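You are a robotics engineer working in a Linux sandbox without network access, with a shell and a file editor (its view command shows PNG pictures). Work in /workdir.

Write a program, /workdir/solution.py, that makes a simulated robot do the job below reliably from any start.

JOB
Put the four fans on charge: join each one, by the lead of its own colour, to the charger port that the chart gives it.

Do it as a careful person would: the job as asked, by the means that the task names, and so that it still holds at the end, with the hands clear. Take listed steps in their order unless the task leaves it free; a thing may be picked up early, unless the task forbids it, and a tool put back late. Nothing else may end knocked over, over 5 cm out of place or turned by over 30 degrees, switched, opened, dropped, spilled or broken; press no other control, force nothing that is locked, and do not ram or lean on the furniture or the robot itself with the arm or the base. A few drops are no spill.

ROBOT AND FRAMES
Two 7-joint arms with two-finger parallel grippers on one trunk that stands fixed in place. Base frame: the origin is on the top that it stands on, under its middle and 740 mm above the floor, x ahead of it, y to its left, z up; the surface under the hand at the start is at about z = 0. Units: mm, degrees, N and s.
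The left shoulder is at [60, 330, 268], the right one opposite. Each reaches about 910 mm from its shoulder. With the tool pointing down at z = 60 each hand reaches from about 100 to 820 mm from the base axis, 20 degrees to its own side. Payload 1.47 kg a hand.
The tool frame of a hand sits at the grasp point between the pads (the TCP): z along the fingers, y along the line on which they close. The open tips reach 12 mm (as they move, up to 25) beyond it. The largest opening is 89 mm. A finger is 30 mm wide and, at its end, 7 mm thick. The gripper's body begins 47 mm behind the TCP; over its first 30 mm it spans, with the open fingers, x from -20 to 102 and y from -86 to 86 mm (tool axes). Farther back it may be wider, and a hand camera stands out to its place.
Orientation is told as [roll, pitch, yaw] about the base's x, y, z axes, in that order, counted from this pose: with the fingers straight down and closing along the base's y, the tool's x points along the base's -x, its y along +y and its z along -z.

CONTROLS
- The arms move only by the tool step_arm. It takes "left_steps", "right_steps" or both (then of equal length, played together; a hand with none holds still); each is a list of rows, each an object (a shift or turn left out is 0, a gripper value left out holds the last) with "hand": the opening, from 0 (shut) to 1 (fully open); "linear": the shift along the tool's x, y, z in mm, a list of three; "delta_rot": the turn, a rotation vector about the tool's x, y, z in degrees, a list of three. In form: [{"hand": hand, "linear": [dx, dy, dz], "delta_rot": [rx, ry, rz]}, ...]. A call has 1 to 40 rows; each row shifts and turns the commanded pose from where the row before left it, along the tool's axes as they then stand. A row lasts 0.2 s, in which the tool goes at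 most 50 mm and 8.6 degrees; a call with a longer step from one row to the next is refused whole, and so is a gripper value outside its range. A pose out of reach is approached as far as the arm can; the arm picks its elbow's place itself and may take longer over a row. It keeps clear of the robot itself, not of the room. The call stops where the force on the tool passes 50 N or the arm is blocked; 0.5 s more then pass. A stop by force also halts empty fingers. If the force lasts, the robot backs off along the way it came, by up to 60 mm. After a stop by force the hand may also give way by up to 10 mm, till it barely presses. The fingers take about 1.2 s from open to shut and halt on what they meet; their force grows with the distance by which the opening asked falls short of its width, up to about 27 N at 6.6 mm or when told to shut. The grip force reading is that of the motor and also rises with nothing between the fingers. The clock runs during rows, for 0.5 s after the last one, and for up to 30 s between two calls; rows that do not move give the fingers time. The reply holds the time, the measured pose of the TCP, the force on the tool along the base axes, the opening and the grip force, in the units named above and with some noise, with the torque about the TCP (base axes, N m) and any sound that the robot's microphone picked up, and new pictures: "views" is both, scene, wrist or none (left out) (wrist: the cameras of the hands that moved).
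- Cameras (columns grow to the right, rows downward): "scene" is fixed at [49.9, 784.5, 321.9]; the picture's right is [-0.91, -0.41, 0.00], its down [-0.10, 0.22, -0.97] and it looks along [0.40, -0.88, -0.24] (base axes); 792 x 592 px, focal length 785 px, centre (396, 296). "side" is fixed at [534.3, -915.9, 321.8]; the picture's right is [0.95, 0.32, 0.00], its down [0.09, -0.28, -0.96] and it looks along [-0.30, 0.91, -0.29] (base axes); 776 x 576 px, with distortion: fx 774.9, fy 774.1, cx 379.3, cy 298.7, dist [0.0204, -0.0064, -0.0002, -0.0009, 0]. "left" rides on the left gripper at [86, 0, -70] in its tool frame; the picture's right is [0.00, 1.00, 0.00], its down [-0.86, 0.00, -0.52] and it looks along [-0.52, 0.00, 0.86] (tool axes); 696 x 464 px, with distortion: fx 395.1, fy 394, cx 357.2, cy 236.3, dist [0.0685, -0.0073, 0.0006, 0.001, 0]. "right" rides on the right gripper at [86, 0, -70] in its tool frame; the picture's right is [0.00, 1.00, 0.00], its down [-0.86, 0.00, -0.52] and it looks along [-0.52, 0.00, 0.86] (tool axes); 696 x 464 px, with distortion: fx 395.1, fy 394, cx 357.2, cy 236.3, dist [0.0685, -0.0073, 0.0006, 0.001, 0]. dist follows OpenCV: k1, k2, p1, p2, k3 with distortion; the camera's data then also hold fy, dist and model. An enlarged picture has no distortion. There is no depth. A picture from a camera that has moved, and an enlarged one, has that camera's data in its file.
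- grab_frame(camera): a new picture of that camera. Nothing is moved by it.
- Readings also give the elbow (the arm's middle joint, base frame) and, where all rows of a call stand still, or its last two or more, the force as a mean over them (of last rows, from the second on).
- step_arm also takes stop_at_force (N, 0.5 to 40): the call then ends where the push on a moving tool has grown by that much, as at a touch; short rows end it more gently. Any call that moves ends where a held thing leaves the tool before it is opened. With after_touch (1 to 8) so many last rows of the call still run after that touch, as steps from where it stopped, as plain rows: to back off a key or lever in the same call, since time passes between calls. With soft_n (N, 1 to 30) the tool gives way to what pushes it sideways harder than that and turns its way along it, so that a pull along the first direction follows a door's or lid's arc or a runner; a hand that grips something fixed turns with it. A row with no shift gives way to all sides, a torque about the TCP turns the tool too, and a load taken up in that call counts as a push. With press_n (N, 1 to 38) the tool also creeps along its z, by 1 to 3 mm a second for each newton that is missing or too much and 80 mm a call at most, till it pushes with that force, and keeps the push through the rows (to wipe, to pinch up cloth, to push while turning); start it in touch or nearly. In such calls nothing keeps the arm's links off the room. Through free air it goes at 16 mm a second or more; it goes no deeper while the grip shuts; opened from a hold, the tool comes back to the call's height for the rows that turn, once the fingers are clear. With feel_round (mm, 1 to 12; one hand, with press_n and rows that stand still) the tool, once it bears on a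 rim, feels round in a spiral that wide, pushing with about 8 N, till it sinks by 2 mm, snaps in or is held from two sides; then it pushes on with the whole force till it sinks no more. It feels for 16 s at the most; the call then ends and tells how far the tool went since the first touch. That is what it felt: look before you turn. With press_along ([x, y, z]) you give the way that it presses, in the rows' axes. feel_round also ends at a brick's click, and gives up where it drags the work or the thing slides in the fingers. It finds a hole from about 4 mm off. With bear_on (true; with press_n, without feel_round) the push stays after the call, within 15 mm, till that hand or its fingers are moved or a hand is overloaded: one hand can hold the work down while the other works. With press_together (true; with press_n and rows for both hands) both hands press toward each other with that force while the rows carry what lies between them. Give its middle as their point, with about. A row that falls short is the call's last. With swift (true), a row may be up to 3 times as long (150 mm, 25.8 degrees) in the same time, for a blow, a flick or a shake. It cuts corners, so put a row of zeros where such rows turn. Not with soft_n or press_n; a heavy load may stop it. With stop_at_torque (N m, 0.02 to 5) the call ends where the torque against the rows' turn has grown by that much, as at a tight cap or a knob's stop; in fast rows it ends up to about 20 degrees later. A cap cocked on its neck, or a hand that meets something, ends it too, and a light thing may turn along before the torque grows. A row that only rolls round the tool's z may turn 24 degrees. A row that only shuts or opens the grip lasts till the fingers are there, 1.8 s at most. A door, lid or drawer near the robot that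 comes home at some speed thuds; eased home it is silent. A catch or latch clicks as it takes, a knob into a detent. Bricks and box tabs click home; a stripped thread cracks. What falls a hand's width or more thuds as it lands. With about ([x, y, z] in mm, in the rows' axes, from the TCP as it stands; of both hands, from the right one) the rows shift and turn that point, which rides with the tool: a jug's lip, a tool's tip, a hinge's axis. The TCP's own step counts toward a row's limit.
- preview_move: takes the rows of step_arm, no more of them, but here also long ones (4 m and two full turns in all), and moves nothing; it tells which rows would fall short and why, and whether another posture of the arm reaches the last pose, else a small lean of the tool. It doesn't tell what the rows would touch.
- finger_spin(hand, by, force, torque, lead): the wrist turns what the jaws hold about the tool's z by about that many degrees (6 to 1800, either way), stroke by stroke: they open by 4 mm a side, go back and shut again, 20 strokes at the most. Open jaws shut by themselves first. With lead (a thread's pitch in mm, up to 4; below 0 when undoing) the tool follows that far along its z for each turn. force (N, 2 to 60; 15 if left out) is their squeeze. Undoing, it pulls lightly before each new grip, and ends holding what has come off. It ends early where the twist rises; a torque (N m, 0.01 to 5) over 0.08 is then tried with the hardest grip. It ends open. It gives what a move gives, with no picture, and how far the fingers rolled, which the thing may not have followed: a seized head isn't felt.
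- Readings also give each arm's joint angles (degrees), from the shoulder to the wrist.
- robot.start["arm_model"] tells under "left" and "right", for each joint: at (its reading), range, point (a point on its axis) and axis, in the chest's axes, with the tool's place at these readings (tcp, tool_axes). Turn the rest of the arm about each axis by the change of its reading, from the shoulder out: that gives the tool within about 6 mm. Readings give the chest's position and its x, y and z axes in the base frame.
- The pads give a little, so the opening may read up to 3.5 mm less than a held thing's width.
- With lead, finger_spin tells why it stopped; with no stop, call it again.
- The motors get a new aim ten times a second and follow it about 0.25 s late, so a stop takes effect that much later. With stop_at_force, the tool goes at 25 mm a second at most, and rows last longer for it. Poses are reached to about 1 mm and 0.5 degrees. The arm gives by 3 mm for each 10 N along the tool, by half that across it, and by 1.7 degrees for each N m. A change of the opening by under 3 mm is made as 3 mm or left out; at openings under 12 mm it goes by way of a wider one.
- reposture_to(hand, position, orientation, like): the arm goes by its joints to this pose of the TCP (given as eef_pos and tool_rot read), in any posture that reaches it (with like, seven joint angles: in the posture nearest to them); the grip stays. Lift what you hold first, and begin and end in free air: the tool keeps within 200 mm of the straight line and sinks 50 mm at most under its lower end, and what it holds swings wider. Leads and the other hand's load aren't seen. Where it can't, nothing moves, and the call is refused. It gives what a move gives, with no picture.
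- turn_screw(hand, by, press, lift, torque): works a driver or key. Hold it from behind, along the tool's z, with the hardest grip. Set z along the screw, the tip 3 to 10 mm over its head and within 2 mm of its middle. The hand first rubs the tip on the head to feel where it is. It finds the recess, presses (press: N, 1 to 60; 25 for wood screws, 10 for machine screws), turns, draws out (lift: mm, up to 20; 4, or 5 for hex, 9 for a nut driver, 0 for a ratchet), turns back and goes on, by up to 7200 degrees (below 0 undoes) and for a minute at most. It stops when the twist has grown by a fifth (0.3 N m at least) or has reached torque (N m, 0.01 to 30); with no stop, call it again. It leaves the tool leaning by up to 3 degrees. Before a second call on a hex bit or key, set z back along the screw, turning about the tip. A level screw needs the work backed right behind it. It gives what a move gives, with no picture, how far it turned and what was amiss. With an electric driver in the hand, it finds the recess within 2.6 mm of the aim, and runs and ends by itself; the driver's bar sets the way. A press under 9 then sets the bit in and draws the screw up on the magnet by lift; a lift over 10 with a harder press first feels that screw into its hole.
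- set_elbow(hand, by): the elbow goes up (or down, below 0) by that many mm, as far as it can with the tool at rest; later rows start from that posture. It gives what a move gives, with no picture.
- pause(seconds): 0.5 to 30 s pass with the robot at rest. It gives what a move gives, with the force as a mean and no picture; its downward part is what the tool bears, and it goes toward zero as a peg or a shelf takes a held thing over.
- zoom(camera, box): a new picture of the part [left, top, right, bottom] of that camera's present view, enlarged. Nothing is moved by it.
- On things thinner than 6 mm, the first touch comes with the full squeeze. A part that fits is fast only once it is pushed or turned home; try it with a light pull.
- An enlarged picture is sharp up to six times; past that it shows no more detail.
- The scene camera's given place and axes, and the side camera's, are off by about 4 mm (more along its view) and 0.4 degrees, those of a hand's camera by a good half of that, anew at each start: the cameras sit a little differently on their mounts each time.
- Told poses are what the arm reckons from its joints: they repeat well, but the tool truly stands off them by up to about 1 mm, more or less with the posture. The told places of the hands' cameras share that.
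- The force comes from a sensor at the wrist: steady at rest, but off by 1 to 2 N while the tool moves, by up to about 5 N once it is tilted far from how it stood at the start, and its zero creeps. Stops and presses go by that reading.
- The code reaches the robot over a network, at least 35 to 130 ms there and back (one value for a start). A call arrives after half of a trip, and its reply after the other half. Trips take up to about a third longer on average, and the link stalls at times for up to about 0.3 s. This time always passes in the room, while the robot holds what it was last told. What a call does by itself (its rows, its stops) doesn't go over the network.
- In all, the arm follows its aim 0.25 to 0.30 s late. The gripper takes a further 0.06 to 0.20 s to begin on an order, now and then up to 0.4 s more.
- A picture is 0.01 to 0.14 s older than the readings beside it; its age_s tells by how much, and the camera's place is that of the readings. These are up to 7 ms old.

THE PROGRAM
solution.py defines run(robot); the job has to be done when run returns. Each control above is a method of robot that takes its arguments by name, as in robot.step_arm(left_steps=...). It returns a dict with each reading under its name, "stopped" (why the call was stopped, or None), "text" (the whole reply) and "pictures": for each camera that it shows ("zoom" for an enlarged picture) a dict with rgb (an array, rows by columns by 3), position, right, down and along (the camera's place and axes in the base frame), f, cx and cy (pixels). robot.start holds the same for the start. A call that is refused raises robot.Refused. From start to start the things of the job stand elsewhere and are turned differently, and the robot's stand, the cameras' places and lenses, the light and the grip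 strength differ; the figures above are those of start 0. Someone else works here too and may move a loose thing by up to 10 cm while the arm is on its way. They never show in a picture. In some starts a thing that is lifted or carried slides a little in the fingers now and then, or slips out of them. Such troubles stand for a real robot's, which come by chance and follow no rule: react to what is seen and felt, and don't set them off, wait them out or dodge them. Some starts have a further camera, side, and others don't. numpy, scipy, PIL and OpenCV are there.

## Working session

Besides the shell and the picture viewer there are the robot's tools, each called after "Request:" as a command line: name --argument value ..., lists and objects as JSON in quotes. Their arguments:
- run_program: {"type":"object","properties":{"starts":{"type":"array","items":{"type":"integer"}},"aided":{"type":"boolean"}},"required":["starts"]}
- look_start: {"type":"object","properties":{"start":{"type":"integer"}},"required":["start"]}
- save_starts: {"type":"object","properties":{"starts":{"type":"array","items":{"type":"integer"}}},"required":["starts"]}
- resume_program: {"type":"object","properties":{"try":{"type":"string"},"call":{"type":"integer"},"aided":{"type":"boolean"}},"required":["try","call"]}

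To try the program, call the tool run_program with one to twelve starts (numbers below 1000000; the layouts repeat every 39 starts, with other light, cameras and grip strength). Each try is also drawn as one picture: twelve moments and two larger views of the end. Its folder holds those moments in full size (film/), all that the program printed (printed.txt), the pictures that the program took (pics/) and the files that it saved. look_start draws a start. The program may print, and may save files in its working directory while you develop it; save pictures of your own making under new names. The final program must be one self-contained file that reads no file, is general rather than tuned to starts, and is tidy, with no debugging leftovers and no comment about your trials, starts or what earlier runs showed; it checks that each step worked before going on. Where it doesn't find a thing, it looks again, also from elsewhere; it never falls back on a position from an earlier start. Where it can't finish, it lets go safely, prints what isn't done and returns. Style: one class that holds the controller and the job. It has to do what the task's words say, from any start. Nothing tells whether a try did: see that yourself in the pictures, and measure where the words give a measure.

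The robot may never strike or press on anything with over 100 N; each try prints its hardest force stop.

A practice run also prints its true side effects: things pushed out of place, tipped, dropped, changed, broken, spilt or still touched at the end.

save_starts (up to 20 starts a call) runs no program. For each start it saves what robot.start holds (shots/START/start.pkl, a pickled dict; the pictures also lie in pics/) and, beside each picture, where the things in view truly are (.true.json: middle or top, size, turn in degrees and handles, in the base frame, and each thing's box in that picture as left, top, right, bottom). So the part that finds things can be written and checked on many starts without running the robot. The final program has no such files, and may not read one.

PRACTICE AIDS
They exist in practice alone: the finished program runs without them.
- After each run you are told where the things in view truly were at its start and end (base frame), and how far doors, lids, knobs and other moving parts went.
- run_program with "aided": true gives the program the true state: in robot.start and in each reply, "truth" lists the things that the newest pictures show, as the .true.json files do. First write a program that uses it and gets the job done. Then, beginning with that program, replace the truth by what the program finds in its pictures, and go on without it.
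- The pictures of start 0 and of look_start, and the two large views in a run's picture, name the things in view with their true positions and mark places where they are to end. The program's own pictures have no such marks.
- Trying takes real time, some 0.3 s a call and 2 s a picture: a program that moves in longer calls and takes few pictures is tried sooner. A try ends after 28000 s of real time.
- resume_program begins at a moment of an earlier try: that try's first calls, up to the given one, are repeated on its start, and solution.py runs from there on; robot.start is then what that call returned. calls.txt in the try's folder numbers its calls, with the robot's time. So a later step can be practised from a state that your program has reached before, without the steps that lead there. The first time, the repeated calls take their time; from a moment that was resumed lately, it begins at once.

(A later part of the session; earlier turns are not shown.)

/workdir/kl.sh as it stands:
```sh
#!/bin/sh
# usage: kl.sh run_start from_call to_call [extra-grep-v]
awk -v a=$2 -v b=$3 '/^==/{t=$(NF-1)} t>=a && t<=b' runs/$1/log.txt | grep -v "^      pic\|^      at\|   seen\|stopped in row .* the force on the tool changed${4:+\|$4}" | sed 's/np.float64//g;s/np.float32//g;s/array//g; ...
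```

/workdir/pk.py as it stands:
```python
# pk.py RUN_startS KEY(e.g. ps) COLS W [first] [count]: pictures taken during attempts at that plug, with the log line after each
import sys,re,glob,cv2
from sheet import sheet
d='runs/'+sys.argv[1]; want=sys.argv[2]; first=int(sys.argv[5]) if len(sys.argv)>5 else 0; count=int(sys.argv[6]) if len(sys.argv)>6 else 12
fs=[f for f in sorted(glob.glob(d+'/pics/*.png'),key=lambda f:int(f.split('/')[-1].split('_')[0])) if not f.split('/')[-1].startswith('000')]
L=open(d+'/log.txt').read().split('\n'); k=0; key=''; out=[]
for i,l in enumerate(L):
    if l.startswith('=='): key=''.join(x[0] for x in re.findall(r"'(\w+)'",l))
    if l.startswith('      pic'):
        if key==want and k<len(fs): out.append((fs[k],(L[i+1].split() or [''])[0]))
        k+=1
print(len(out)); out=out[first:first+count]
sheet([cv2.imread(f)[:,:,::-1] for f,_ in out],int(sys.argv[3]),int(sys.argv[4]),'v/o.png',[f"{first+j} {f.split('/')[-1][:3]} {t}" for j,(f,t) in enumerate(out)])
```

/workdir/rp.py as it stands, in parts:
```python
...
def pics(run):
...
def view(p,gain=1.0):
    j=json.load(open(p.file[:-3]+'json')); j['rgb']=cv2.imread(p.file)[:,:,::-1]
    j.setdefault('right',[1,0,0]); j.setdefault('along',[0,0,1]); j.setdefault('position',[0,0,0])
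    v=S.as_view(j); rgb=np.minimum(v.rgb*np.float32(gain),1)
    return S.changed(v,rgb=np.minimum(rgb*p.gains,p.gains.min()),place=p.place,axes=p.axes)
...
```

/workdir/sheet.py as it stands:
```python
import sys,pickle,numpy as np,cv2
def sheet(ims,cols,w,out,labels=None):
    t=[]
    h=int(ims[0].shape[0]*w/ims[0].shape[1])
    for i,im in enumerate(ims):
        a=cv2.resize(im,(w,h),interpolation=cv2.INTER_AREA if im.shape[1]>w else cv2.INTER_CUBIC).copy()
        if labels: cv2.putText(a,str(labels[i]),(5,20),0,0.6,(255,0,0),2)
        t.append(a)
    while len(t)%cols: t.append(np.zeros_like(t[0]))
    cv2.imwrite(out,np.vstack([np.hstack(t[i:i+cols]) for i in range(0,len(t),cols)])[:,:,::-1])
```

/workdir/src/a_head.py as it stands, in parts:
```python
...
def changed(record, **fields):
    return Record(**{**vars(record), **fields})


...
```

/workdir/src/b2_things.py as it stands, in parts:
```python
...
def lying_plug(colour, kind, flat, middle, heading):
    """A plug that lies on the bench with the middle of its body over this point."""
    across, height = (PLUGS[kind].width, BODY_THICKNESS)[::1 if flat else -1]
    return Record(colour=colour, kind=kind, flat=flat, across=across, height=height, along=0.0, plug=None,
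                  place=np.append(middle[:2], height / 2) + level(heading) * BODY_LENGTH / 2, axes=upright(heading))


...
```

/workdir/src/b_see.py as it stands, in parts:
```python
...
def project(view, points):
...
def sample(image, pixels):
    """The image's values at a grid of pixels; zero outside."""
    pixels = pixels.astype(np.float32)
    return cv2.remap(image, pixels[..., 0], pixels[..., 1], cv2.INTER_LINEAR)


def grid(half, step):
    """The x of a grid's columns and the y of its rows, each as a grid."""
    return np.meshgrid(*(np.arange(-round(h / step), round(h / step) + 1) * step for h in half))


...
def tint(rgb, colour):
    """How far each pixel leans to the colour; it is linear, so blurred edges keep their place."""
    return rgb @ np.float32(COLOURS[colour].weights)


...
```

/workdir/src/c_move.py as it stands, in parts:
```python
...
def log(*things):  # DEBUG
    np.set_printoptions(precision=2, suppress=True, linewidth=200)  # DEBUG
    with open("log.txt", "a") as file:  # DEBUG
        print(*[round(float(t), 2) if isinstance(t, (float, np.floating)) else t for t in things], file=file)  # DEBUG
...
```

View /workdir/runs/028_start94/film.png

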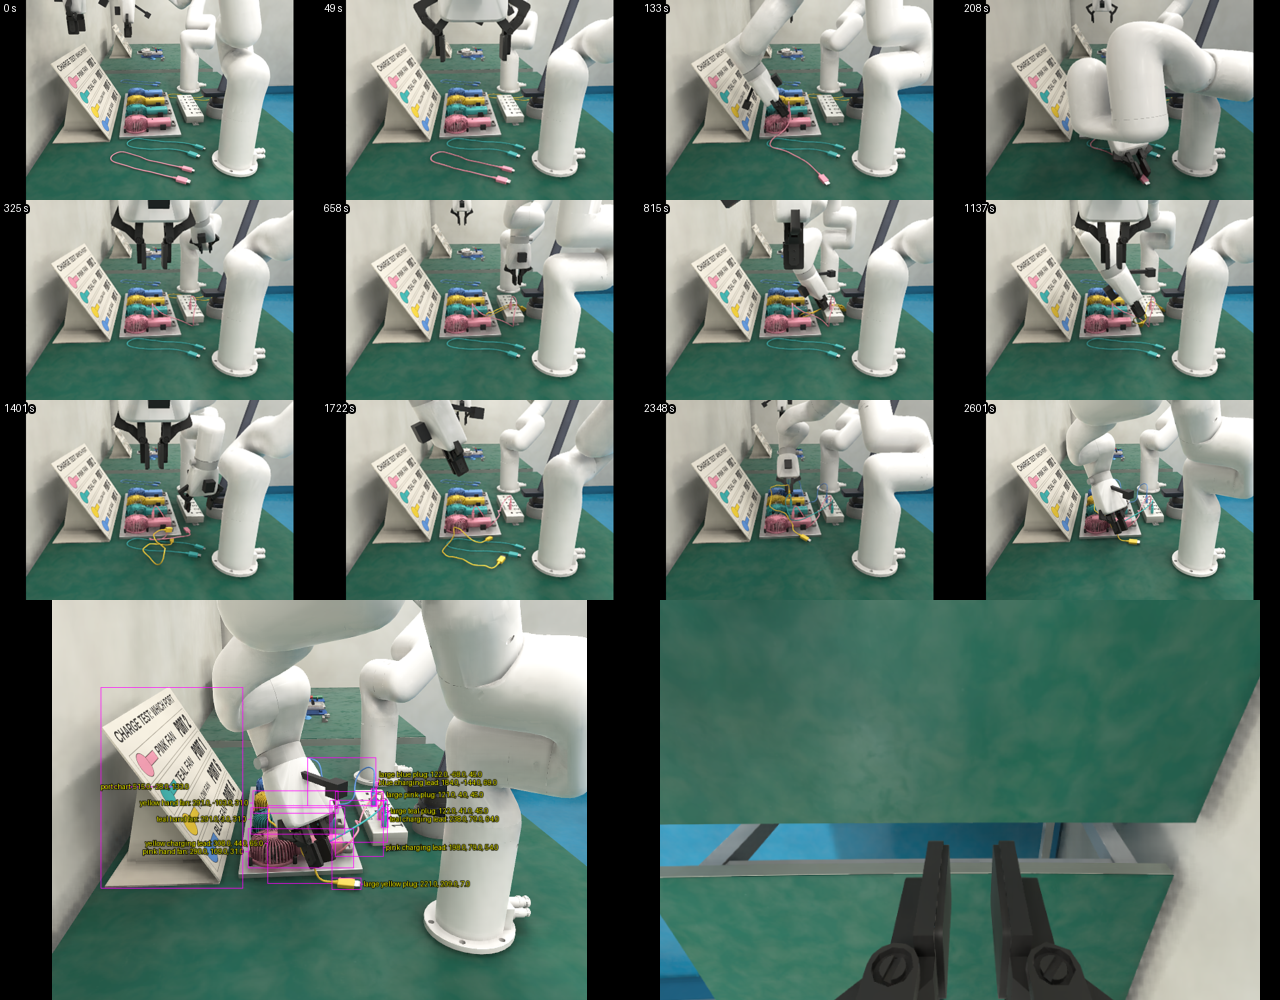

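```bash
cd /workdir && python pk.py 028_start94 ys 4 400 0 16; grep -n "^      #" runs/028_start94/log.txt | sed -n 1,400p | awk -F'# ' '{print $2}' | awk '$1>175 && $1<700' | grep -v "snap" | cut -c1-170 | head -30
```

```text
52
243 step_arm [] stopped in row 14 (left hand): the force on the tool changed by as much as was asked; the commanded pose now lies on the row's line, as far along as t
249 step_arm [] stopped in row 26 (left hand): the force on the tool changed by as much as was asked; the commanded pose now lies on the row's line, as far along as t
333 step_arm [] stopped in row 7 (left hand): the force on the tool changed by as much as was asked; the commanded pose now lies on the row's line, as far along as th
334 step_arm [] stopped in row 7 (left hand): the force on the tool changed by as much as was asked; the commanded pose now lies on the row's line, as far along as th
375 step_arm [] stopped in row 17 (left hand): the force on the tool changed by as much as was asked; the commanded pose now lies on the row's line, as far along as t
393 step_arm [] stopped in row 5 (left hand): the force on the tool changed by as much as was asked; the commanded pose now lies on the row's line, as far along as th
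394 step_arm [] stopped in row 6 (left hand): the force on the tool changed by as much as was asked; the commanded pose now lies on the row's line, as far along as th
473 step_arm [] stopped in row 5 (right hand): the force on the tool changed by as much as was asked; the commanded pose now lies on the row's line, as far along as t
474 step_arm [] stopped in row 12 (right hand): the force on the tool changed by as much as was asked; the commanded pose now lies on the row's line, as far along as 
546 step_arm [] stopped in row 6 (right hand): the force on the tool changed by as much as was asked; the commanded pose now lies on the row's line, as far along as t
547 step_arm [] stopped in row 14 (right hand): the force on the tool changed by as much as was asked; the commanded pose now lies on the row's line, as far along as 
632 step_arm [] stopped in row 15 (right hand): the force on the tool changed by as much as was asked; the commanded pose now lies on the row's line, as far along as 
639 step_arm [] stopped in row 33 (right hand): the force on the tool changed by as much as was asked; the commanded pose now lies on the row's line, as far along as 
675 step_arm ['heard: pop'] stopped in row 36 (left hand): the force on the tool changed by as much as was asked; the commanded pose now lies on the row's line, as far al
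676 step_arm [] stopped in row 11 (left hand): the force on the tool changed by as much as was asked; the commanded pose now lies on the row's line, as far along as t
```

View /workdir/v/o.png

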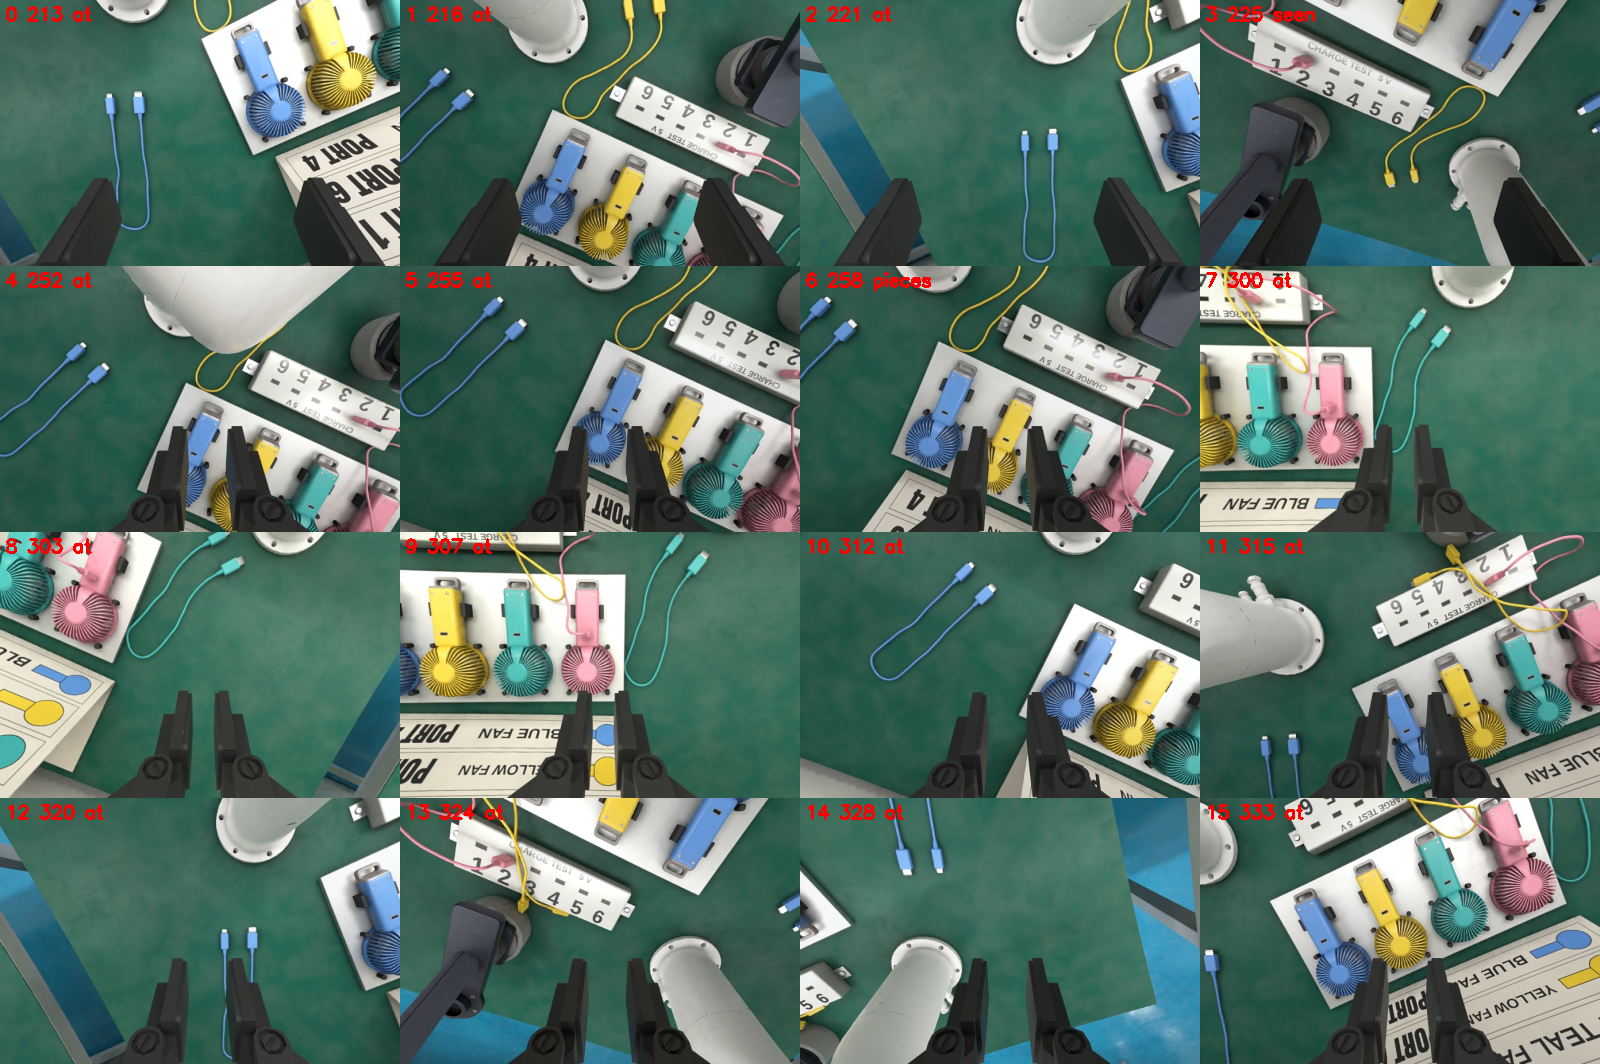

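```bash
cd /workdir && cat > m57.py <<'EOF'
import glob,re,numpy as np,sys
def nums(s): return [float(x) for x in re.findall(r'-?\d+\.?\d*(?:e-?\d+)?',re.sub(r'float(32|64)','',s))]
for d in sorted(glob.glob(sys.argv[1])):
    L=open(d+'/log.txt').read().split('\n')
    for i,l in enumerate(L):
        if l.startswith('=='): key=''.join(x[0] for x in re.findall(r"'(\w+)'",l)); where=None; t=l.split()[-2]
        if l.startswith('   plan'): hand=l.split()[1][0]+l.split()[2][:2]
        if l.startswith('   close'): where=nums(l)[:2]
        if l.startswith('   pieces'): where=nums(l)[1:3]
        if l.startswith('   shut'): w=nums(l)[-1]
        if l.startswith('   spots'): sp=nums(l.replace('inf','99'))
        if l.startswith('   lay '): lay=nums(l)
        if l.startswith('   laid'):
            r=nums(l); nx=next((x for x in L[i+1:] if x.startswith(('   awkward','   socket'))),'')
            print(d[5:].replace('_start','/'),key,t.split('.')[0],hand,'w',w,'from',np.round(where or []).astype(int).tolist(),'to',[int(x) for x in (lay[0],lay[1],lay[3])],'z',int(lay[6]),'cost',min(sp),'STOP %d'%np.hypot(*r[:2]) if np.hypot(*r[:2])>8 else '','again' if 'awk' in nx else 'ok')
EOF
python m57.py 'runs/02[0278]_*'
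```

```text
020/10 yl 348 r60 w 2.0 from [172, -302] to [209, -351, 140] z 53 cost 1.31  ok
020/10 tl 610 l60 w 16.8 from [231, 184] to [206, 214, 160] z 52 cost 1.25  ok
020/13 ts 40 l27 w 12.9 from [150, 274] to [236, 364, 160] z 95 cost 1.25  ok
020/16 yl 734 r35 w 2.0 from [-36, -153] to [176, -325, 160] z 69 cost 2.08  again
020/16 yl 838 r35 w 2.4 from [131, -313] to [176, -355, 160] z 50 cost 2.02  ok
020/2 bl 869 r60 w 16.7 from [353, -242] to [329, -309, -140] z 53 cost 1.11  ok
020/21 ps 106 l35 w 1.9 from [48, 414] to [176, 390, 180] z 49 cost 1.23  ok
020/21 pl 275 l35 w 1.9 from [104, 415] to [176, 394, 160] z 49 cost 0.96  ok
020/21 tl 680 l35 w 1.9 from [145, 294] to [176, 295, -160] z 50 cost 2.41  ok
020/21 bs 817 r35 w 1.9 from [104, -245] to [206, -295, 160] z 50 cost 1.37  ok
020/22 yl 282 r60 w 8.7 from [235, -224] to [176, -265, 160] z 53 cost 1.25  ok
020/23 ts 390 l60 w 12.8 from [368, 419] to [386, 480, 180] z 53 cost 1.61  ok
020/23 tl 545 l60 w 16.8 from [387, 462] to [329, 519, 140] z 52 cost 1.15  ok
020/3 ys 378 r32 w 12.9 from [358, -288] to [386, -300, 180] z 96 cost 1.55  ok
020/5 yl 282 r60 w 16.8 from [199, -309] to [299, -459, -140] z 52 cost 1.13  ok
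020/5 bs 611 r35 w 13.2 from [244, -426] to [269, -459, -140] z 50 cost 1.26  ok
020/6 bs 592 r60 w 2.0 from [311, -252] to [386, -270, 180] z 54 cost 1.53  ok
022/42 ts 247 l27 w 12.9 from [211, 285] to [209, 261, -140] z 94 cost 1.26  ok
022/42 ys 1175 r32 w 12.9 from [358, -289] to [356, -330, 180] z 96 cost 1.5  ok
022/43 bs 652 r32 w 12.9 from [210, -402] to [236, -424, -160] z 96 cost 1.3  ok
022/46 bl 691 r32 w 16.6 from [254, -267] to [239, -309, -140] z 96 cost 0.9  ok
022/51 tl 313 l32 w 16.8 from [242, 422] to [213, 432, 120] z 97 cost 1.72  ok
022/51 bs 733 r32 w 13.3 from [344, -306] to [359, -309, -140] z 97 cost 1.36  ok
022/53 bs 617 r32 w 12.8 from [318, -434] to [326, -445, 160] z 97 cost 1.52  ok
022/55 tl 550 l60 w 16.8 from [203, 233] to [213, 342, 120] z 53 cost 1.49  ok
022/55 yl 1552 l38 w 16.8 from [-50, -191] to [116, 210, 180] z 148 cost 3.35  ok
022/56 ts 219 l45 w 12.9 from [232, 194] to [206, 175, -160] z 99 cost 1.7  ok
022/58 ts 455 l60 w 12.8 from [269, 296] to [236, 394, 160] z 52 cost 1.32  ok
022/60 ps 48 l35 w 2.0 from [46, 416] to [179, 501, -140] z 49 cost 1.34  ok
022/60 pl 305 l35 w 2.0 from [134, 392] to [206, 364, 160] z 50 cost 1.31  ok
022/60 tl 719 l60 w 2.0 from [139, 299] to [176, 300, 180] z 52 cost 2.33  again
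022/60 tl 804 l60 w 1.6 from [169, 328] to [206, 330, 180] z 52 cost 1.32  again
022/60 tl 899 l35 w 16.8 from [207, 376] to [217, 403, 100] z 49 cost 3.91  ok
022/60 tl 965 r32 w 17.2 from [220, 404] to [213, 432, 120] z 97 cost 2.1  ok
022/60 bs 1217 r35 w 2.0 from [105, -246] to [206, -295, 160] z 49 cost 1.46  ok
022/60 bs 1274 r32 w 12.8 from [192, -310] to [206, -300, 180] z 96 cost 1.3  ok
027/39 ys 252 r45 w 13.3 from [225, -294] to [266, -364, -160] z 99 cost 1.33  ok
027/39 yl 609 r60 w 9.4 from [236, -225] to [236, -330, 180] z 52 cost 1.26  ok
027/50 yl 165 r60 w 16.7 from [194, -202] to [176, -265, 160] z 52 cost 1.17  ok
027/55 yl 650 r60 w 16.8 from [-46, -164] to [183, 197, -120] z 54 cost 2.56 STOP 8 again
027/55 yl 754 l60 w 17.1 from [183, 179] to [233, 214, 20] z 53 cost 9.0  again
027/55 yl 823 l60 w 17.1 from [224, 202] to [230, 219, 40] z 52 cost 3.1  again
027/55 yl 1185 r20 w 2.5 from [130, -372] to [176, -364, -160] z 46 cost 1.91  ok
027/56 ts 220 l45 w 13.3 from [232, 194] to [206, 175, -160] z 99 cost 1.7  ok
027/65 bs 706 r27 w 12.8 from [169, -234] to [176, -270, 180] z 95 cost 1.32  ok
028/101 ts 477 l60 w 12.8 from [366, 419] to [326, 484, 160] z 53 cost 1.34  ok
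028/101 tl 786 l27 w 16.8 from [420, 426] to [356, 450, 180] z 96 cost 1.24  again
028/101 tl 1240 l60 w 2.0 from [356, 473] to [317, 432, 60] z 63 cost 9.0  again
028/101 tl 1364 l60 w 18.0 from [280, 438] to [329, 519, 140] z 52 cost 1.15  again
028/101 tl 1434 l60 w 17.2 from [336, 529] to [299, 489, 140] z 52 cost 1.16  ok
028/101 tl 1779 l60 w 9.2 from [303, 503] to [329, 519, 140] z 52 cost 3.91  again
028/101 tl 1895 l60 w 2.0 from [329, 525] to [363, 492, 120] z 50 cost 1.48  ok
028/80 bl 1005 r60 w 17.2 from [352, -242] to [299, -309, -140] z 52 cost 1.12  ok
028/83 yl 544 r60 w 16.8 from [200, -305] to [176, -424, -160] z 52 cost 0.99  ok
028/84 tl 525 l60 w 16.8 from [303, 306] to [206, 364, 160] z 52 cost 1.17  ok
028/84 yl 769 r60 w 17.1 from [289, -153] to [213, -252, -120] z 53 cost 1.0  ok
028/84 bs 945 r60 w 1.7 from [313, -256] to [356, -270, 180] z 53 cost 1.49  ok
028/94 ys 260 l60 w 2.0 from [-19, -228] to [217, 226, -100] z 101 cost 4.47 STOP 233 again
028/94 ys 436 l60 w 2.5 from [169, 59] to [273, 287, -120] z 86 cost 1.2 STOP 242 again
028/94 ys 588 l60 w 2.8 from [66, -87] to [153, 167, -120] z 83 cost 9.0 STOP 294 again
028/94 ys 695 r60 w 2.5 from [63, -75] to [123, 137, -120] z 83 cost 99.0 STOP 234 again
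028/94 yl 833 r60 w 2.5 from [48, -23] to [123, 137, -120] z 78 cost 99.0 STOP 221 again
028/94 yl 965 r60 w 2.5 from [50, -27] to [153, 167, -120] z 118 cost 9.0  again
028/94 yl 1152 l60 w 2.8 from [161, 0] to [329, 261, -140] z 52 cost 1.42 STOP 185 again
028/94 pl 1362 r90 w 17.2 from [162, 117] to [217, 226, -100] z 50 cost 3.87  ok
028/94 yl 1592 l60 w 1.5 from [166, 135] to [213, 287, -120] z 93 cost 1.4  ok
028/94 yl 2479 l60 w 16.8 from [241, 202] to [209, 201, -140] z 54 cost 1.44  again
028/99 ps 44 l35 w 2.4 from [47, 416] to [236, 475, -160] z 49 cost 1.27  ok
028/99 pl 271 l35 w 1.9 from [128, 424] to [206, 364, 160] z 49 cost 1.29  ok
028/99 tl 743 l35 w 1.9 from [141, 299] to [176, 325, -160] z 49 cost 1.39  again
028/99 tl 801 l35 w 16.8 from [182, 395] to [252, 376, -80] z 50 cost 2.24  ok
028/99 bs 1146 r35 w 1.9 from [104, -247] to [206, -295, 160] z 49 cost 1.37  ok
```

```bash
cd /workdir && ./kl.sh 028_start101 780 1230 "feed\|   push \|stereo\|depth" | cut -c1-150 | head -120
```

```text
== ('teal', 'large') 547 786.7 83.71
 plan left 27.0 1.3 [ 39. -80. -105. 150. -31. 40. -83.] [ 60. -24. -43. 143. -6. 80. 25.]
 lying True 0.93 [420.06 425.56 4.43]
 close large True [420.24 425.59 4.5 ] -50.29 -0.0 0.91
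 touch [-0.32 0.64 -1.71] [1. 0. 0.3]
 shut [-0.12 0.74 -1.01] [ 1. -0.3 -0.2] 16.8
 tight [-0.09 -0.36 -0.03] 0.65 (([-13.28, 0.82, -0.22]), 90)
 slot (([271.66, 239.77, 30. ]), (0.0), (0.78), (1.0)) False
 slot (([271.72, 240. , 30. ]), (-0.1), (0.61), (0.77)) True
 socket [271.63 239.83 29.96] False
 tight [ 0.08 0.1 -0.01] 0.52 (([-13.36, -0.51, -0.74]), 179)
 own {'teal'} False
 stir stopped [-0. 12. 0.] [-1.98 7. -0.65]
 own {'teal'} False
 aside [ 49.51 -49.48 -0. ]
 own set() False
 pushed [ 0. -0.55] False 2.55 1.7 10.2 0.85 [-0.98 -0.1 14.35] -0.6
 sweep [21.21 21.22 0. ] True 2.15 [-0.58 1.5 1.85] [-1.8 -0.8 -0.7]
 sweep [-21.22 21.21 0. ] True 7.85 [-20.98 22. 7.85] [ 0.8 -0.6 0.9]
 slot (([271.34, 239.82, 30. ]), (-0.0), (0.78), (1.0)) False
 slot (([271.35, 239.95, 30. ]), (-0.1), (0.78), (1.0)) False
 socket [271.33 239.88 29.99] False
 tight [-0.39 0.08 -0.02] 0.45 (([-13.58, -0.25, -0.2 ]), 178)
 own set() False
 pushed [ 0. -0.55] False 2.14 0.94 9.3 1.12 [-1.62 0.1 13.02] -0.5
 sweep [ 0.07 30. 0. ] True 7.62 [-0.42 29.4 8.02] [ 0.9 -0.8 0.5]
 sweep [-30. 0.07 0. ] True 7.42 [-29.82 0.6 7.02] [ 1.8 -0.2 1.6]
 slot (([271.36, 239.79, 30. ]), (-0.1), (0.78), (1.0)) False
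 slot (([271.48, 239.94, 30. ]), (-0.2), (0.78), (1.0)) False
 socket [271.28 239.86 29.88] False
 tight [-0.03 -0. -0.01] 0.43 (([-12.89, -0.54, -0.62]), 178)
 own set() False
 pushed [ 0. -0.55] False 1.83 0.66 7.6 1.16 [-0.89 0.48 12.36] 0.1
 pushed [0. 0.65] False 1.86 0.69 7.1 1.16 [ 0.71 0.18 12.06] 0.5
 pushed [ 0. -1.75] False 1.73 0.17 9.2 1.56 [-2.49 1.18 12.86] 0.1
 pushed [0. 1.85] False 1.62 1.58 23.2 -1.04 [ 1.41 0.58 13.26] 0.0
 sweep [-21.13 21.29 0. ] True 7.16 [-21.39 20.88 6.96] [ 0.9 -0.6 0.7]
 sweep [21.29 21.13 -0. ] True 2.46 [4.61 6.78 1.76] [-1.6 -0.7 2. ]
 slot (([271.38, 239.61, 30. ]), (-0.0), (0.77), (1.0)) False
 slot (([271.64, 239.88, 30. ]), (-0.2), (0.77), (1.0)) False
 socket [271.22 239.75 29.74] False
 tight [-0.25 0.04 -0.02] 0.51 (([-13.01, -0.26, -0.17]), 177)
 own {'teal'} False
 stir stopped [ 0.03 12. 0. ] [-0.06 9.37 0.36]
 own set() False
 pushed [ 0. -0.55] False 1.54 0.17 9.6 1.46 [ 0.04 0.57 11.96] 1.2
 pushed [0. 0.65] False 1.69 0.08 8.5 1.56 [ 0.14 0.27 12.06] 0.7
 pushed [ 0. -1.75] False 1.61 -0.04 8.7 1.66 [-2.16 0.27 13.86] -0.3
 pushed [0. 1.85] False 1.76 0.31 10.0 1.36 [ 0.84 -0.13 14.06] 0.2
 pushed [ 0. -2.95] False 1.76 0.1 10.4 1.66 [-3.26 0.47 13.86] -0.2
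 pushed [1.1 0.05] False 1.86 0.24 9.9 1.36 [-0.86 1.57 12.46] 0.2
 pushed [-1.1 -1.15] False 1.83 0.26 7.1 1.56 [-2.16 -0.23 14.46] 0.0
 pushed [ 1.1 -1.15] False 1.8 0.14 10.0 1.56 [-1.86 1.47 12.66] 0.3
 pushed [-1.1 0.05] False 1.62 0.16 9.6 1.46 [-1.16 -0.53 12.96] -0.1
 pushed [0. 3.05] False 1.65 0.99 7.5 0.06 [ 2.34 0.47 13.36] -0.1
 pushed [ 0. -4.15] False 1.73 0.07 8.7 1.66 [-4.96 0.27 13.66] 0.1
SETBACK ('teal', 'large') it did not find its way in
 spots [1.24]
 lay [356. 450. 4.5] 180.0 [388.4 449.57 96.4 ]
 laid [-0.2 -0.17 0.4 ] [ 0.9 -0.9 0.6]
```

```bash
cd /workdir && python pk.py 028_start101 tl 4 400 0 16; grep -h "tight" runs/02[78]_*/log.txt | sed 's/array//g;s/  */ /g' | awk '{print}' | python -c "
import sys,re,numpy as np
r=np.array([[float(x) for x in re.findall(r'-?\d+\.?\d*',l)] for l in sys.stdin if len(re.findall(r'-?\d+\.?\d*',l))==8])
print(len(r)); print(np.percentile(r[:,3],[1,5,25,50,75,95])); print(np.histogram(r[:,4],np.arange(-19,-11,0.5))); t=r[:,7]; t=np.abs((t+45)%90-45); print(np.histogram(t,np.arange(0,16)-0.5))"
```

```text
102
384
[0.4083 0.45   0.59   0.65   0.7    0.75  ]
(array([ 0,  0,  0,  0, 36, 83, 77, 77, 75, 26,  4,  4,  1,  0,  0]), array([-19. , -18.5, -18. , -17.5, -17. , -16.5, -16. , -15.5, -15. ,
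       -14.5, -14. , -13.5, -13. , -12.5, -12. , -11.5]))
(array([210, 109,  23,   9,  11,   8,   3,   3,   1,   2,   0,   2,   0,
         2,   0]), array([-0.5,  0.5,  1.5,  2.5,  3.5,  4.5,  5.5,  6.5,  7.5,  8.5,  9.5,
       10.5, 11.5, 12.5, 13.5, 14.5]))
```

View /workdir/v/o.png

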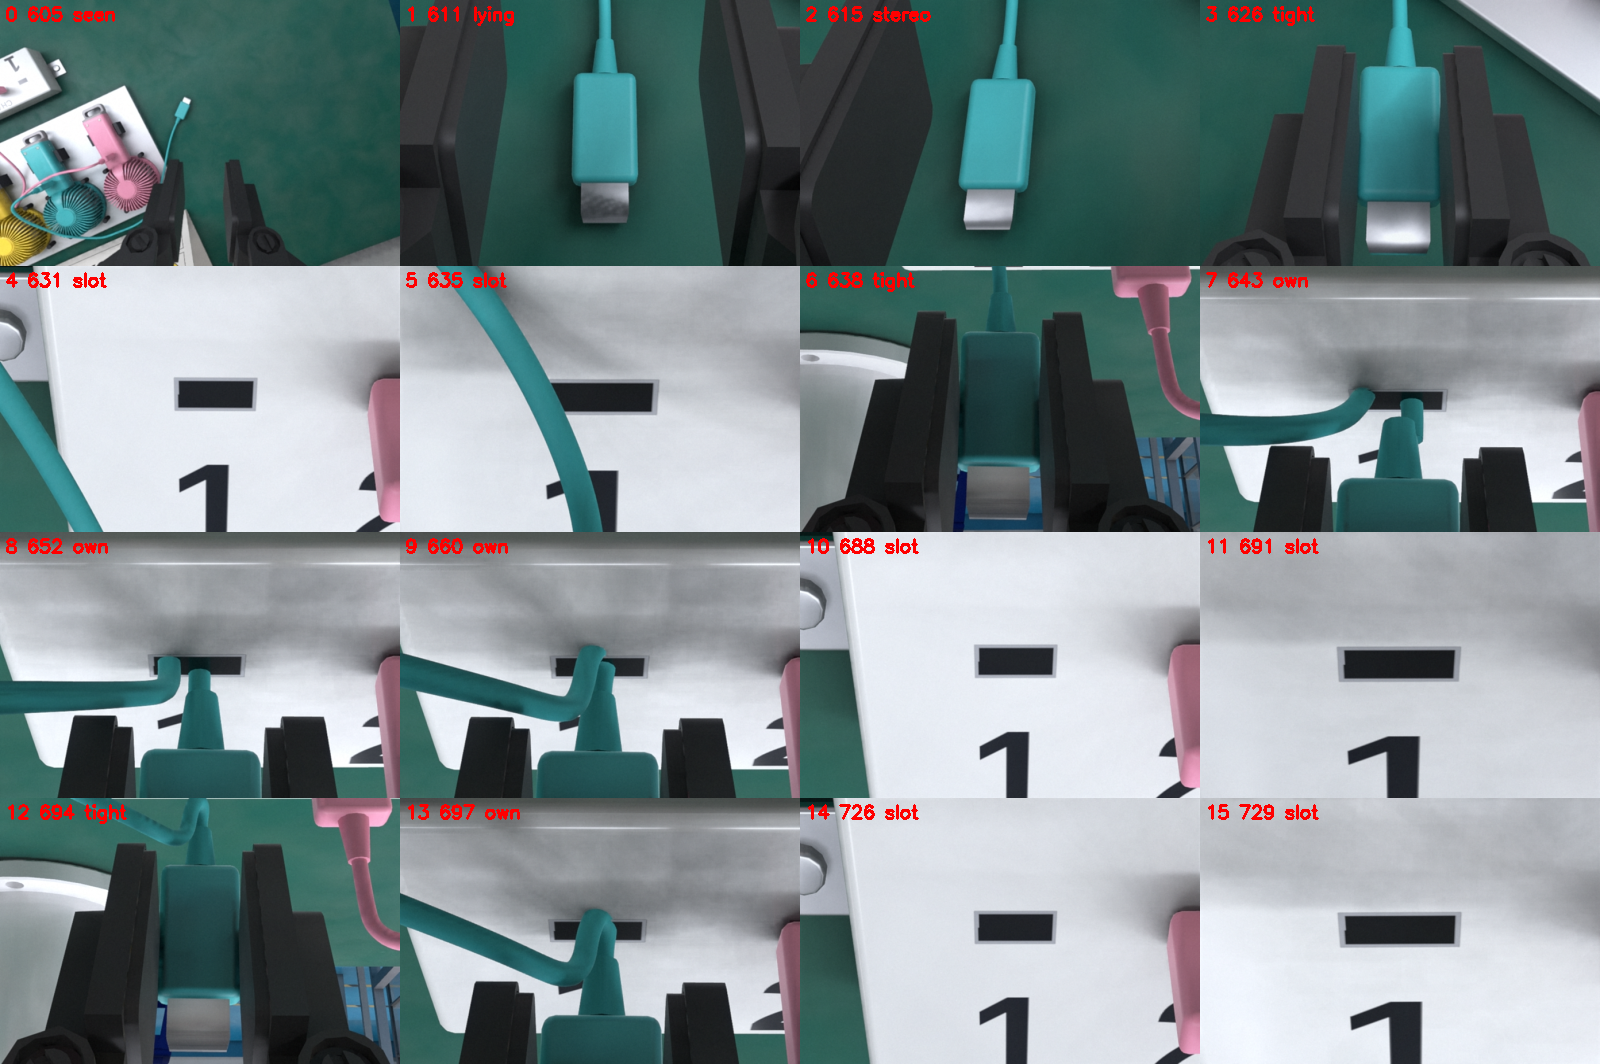

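```bash
cd /workdir && cat > m58.py <<'EOF'
import rp,numpy as np,glob,sys,re,cv2,solution as S
def nums(s): return [float(x) for x in re.findall(r'-?\d+\.?\d*(?:e-?\d+)?',re.sub(r'float(32|64)','',s))]
def ends(view,plug):
    xs,ys=S.grid((2,1.5),0.5)
    return [S.tint(S.sample(view.rgb,S.project(view,plug.place+(x+xs[...,None])*plug.axes[:,0]+ys[...,None]*plug.axes[:,1])),plug.colour).mean() for x in (6,-34)]
rows=[]
for d in sorted(glob.glob('runs/02[278]_*')):
    run=d[5:]
    L=open(d+'/log.txt').read().split('\n')
    for p in rp.pics(run):
        if p.next.startswith('   lying'):
            l=next(l for l in L[p.line:] if l.startswith('   close')); x=nums(l); w=l.split()
            plugs=[(1,S.changed(S.lying_plug(p.key[0],w[1],w[2]=='True',np.zeros(3),np.radians(x[3])),place=np.array(x[:3])),x[-1])]
        elif p.next.startswith('   seen'):
            plugs=[]
            for l in L[p.line+1:]:
                if not l.startswith('   seen'): break
                x=nums(l); w=l.split(); plugs.append((0,S.changed(S.lying_plug(w[1],w[2],w[3]=='True',np.zeros(3),np.radians(x[3])),place=np.array(x[:3])),max(x[4:])))
        else: continue
        v=rp.view(p); v2=rp.view(p,1.25)
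        for close,plug,sup in plugs:
            a,b=ends(v,plug); a2,b2=ends(v2,plug); rows.append((close,round(float(b-a),2),round(float(b2-a2),2),run,p.file.split('/')[-1],plug.colour,plug.kind,sup,plug.place.round().tolist()))
for close in (1,0):
    r=sorted([x for x in rows if x[0]==close],key=lambda x:x[1]); print(len(r),np.percentile([x[1] for x in r],[1,5,25,50]),np.percentile([x[2] for x in r],[1,5,25,50]))
    for x in r[:12]: print(x[1:])
EOF
python m58.py
```

```text
340 [0.2    0.2395 0.3    0.35  ] [0.0239 0.1095 0.21   0.36  ]
(-0.38, -0.47, '028_start101', '611_zoom.png', 'teal', 'large', 0.91, [420.0, 426.0, 4.0])
(0.13, 0.01, '022_start55', '1224_zoom.png', 'blue', 'small', 0.91, [204.0, -448.0, 4.0])
(0.16, 0.01, '028_start80', '133_zoom.png', 'pink', 'large', 0.88, [182.0, 384.0, 4.0])
(0.2, 0.02, '022_start59', '593_zoom.png', 'blue', 'small', 1.0, [129.0, -378.0, 4.0])
(0.2, 0.03, '027_start55', '683_zoom.png', 'blue', 'small', 0.99, [204.0, -448.0, 4.0])
(0.21, 0.26, '022_start42', '036_zoom.png', 'pink', 'small', 1.0, [217.0, 437.0, 4.0])
(0.21, 0.32, '027_start39', '628_zoom.png', 'blue', 'large', 1.0, [320.0, -407.0, 4.0])
(0.21, 0.1, '027_start48', '038_zoom.png', 'pink', 'small', 0.93, [158.0, 407.0, 4.0])
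(0.21, 0.1, '027_start66', '037_zoom.png', 'pink', 'small', 1.0, [279.0, 426.0, 4.0])
(0.21, 0.08, '028_start80', '040_zoom.png', 'pink', 'small', 1.0, [157.0, 367.0, 4.0])
(0.21, 0.29, '028_start96', '686_zoom.png', 'blue', 'large', 1.0, [267.0, -353.0, 4.0])
(0.22, 0.28, '022_start46', '579_zoom.png', 'blue', 'large', 0.99, [254.0, -267.0, 4.0])
640 [-0.0588  0.22    0.27    0.31  ] [-0.0405  0.08    0.17    0.28  ]
(-0.43, -0.55, '027_start39', '042_left.png', 'teal', 'large', 0.84, [229.0, 126.0, 4.0])
(-0.39, -0.49, '028_start101', '605_left.png', 'teal', 'large', 0.85, [420.0, 428.0, 4.0])
(-0.27, -0.36, '028_start101', '439_left.png', 'teal', 'large', 0.83, [409.0, 456.0, 4.0])
(-0.23, -0.29, '028_start99', '057_left.png', 'pink', 'large', 0.68, [82.0, 460.0, 5.0])
(-0.2, -0.25, '022_start60', '057_left.png', 'pink', 'large', 0.61, [82.0, 462.0, 5.0])
(-0.11, -0.13, '028_start101', '1465_left.png', 'teal', 'large', 0.61, [369.0, 483.0, 8.0])
(-0.09, -0.06, '028_start94', '820_left.png', 'pink', 'large', 0.78, [285.0, 214.0, 8.0])
(-0.01, 0.01, '027_start64', '526_right.png', 'blue', 'small', 0.55, [360.0, -451.0, 4.0])
(0.0, -0.01, '028_start84', '117_left.png', 'pink', 'large', 0.63, [220.0, 432.0, 4.0])
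(0.02, 0.02, '027_start56', '341_left.png', 'teal', 'small', 0.55, [314.0, 207.0, 6.0])
(0.02, 0.04, '027_start66', '518_right.png', 'blue', 'large', 0.61, [364.0, -301.0, 5.0])
(0.09, 0.12, '028_start94', '543_left.png', 'yellow', 'large', 0.63, [44.0, -60.0, 8.0])
```

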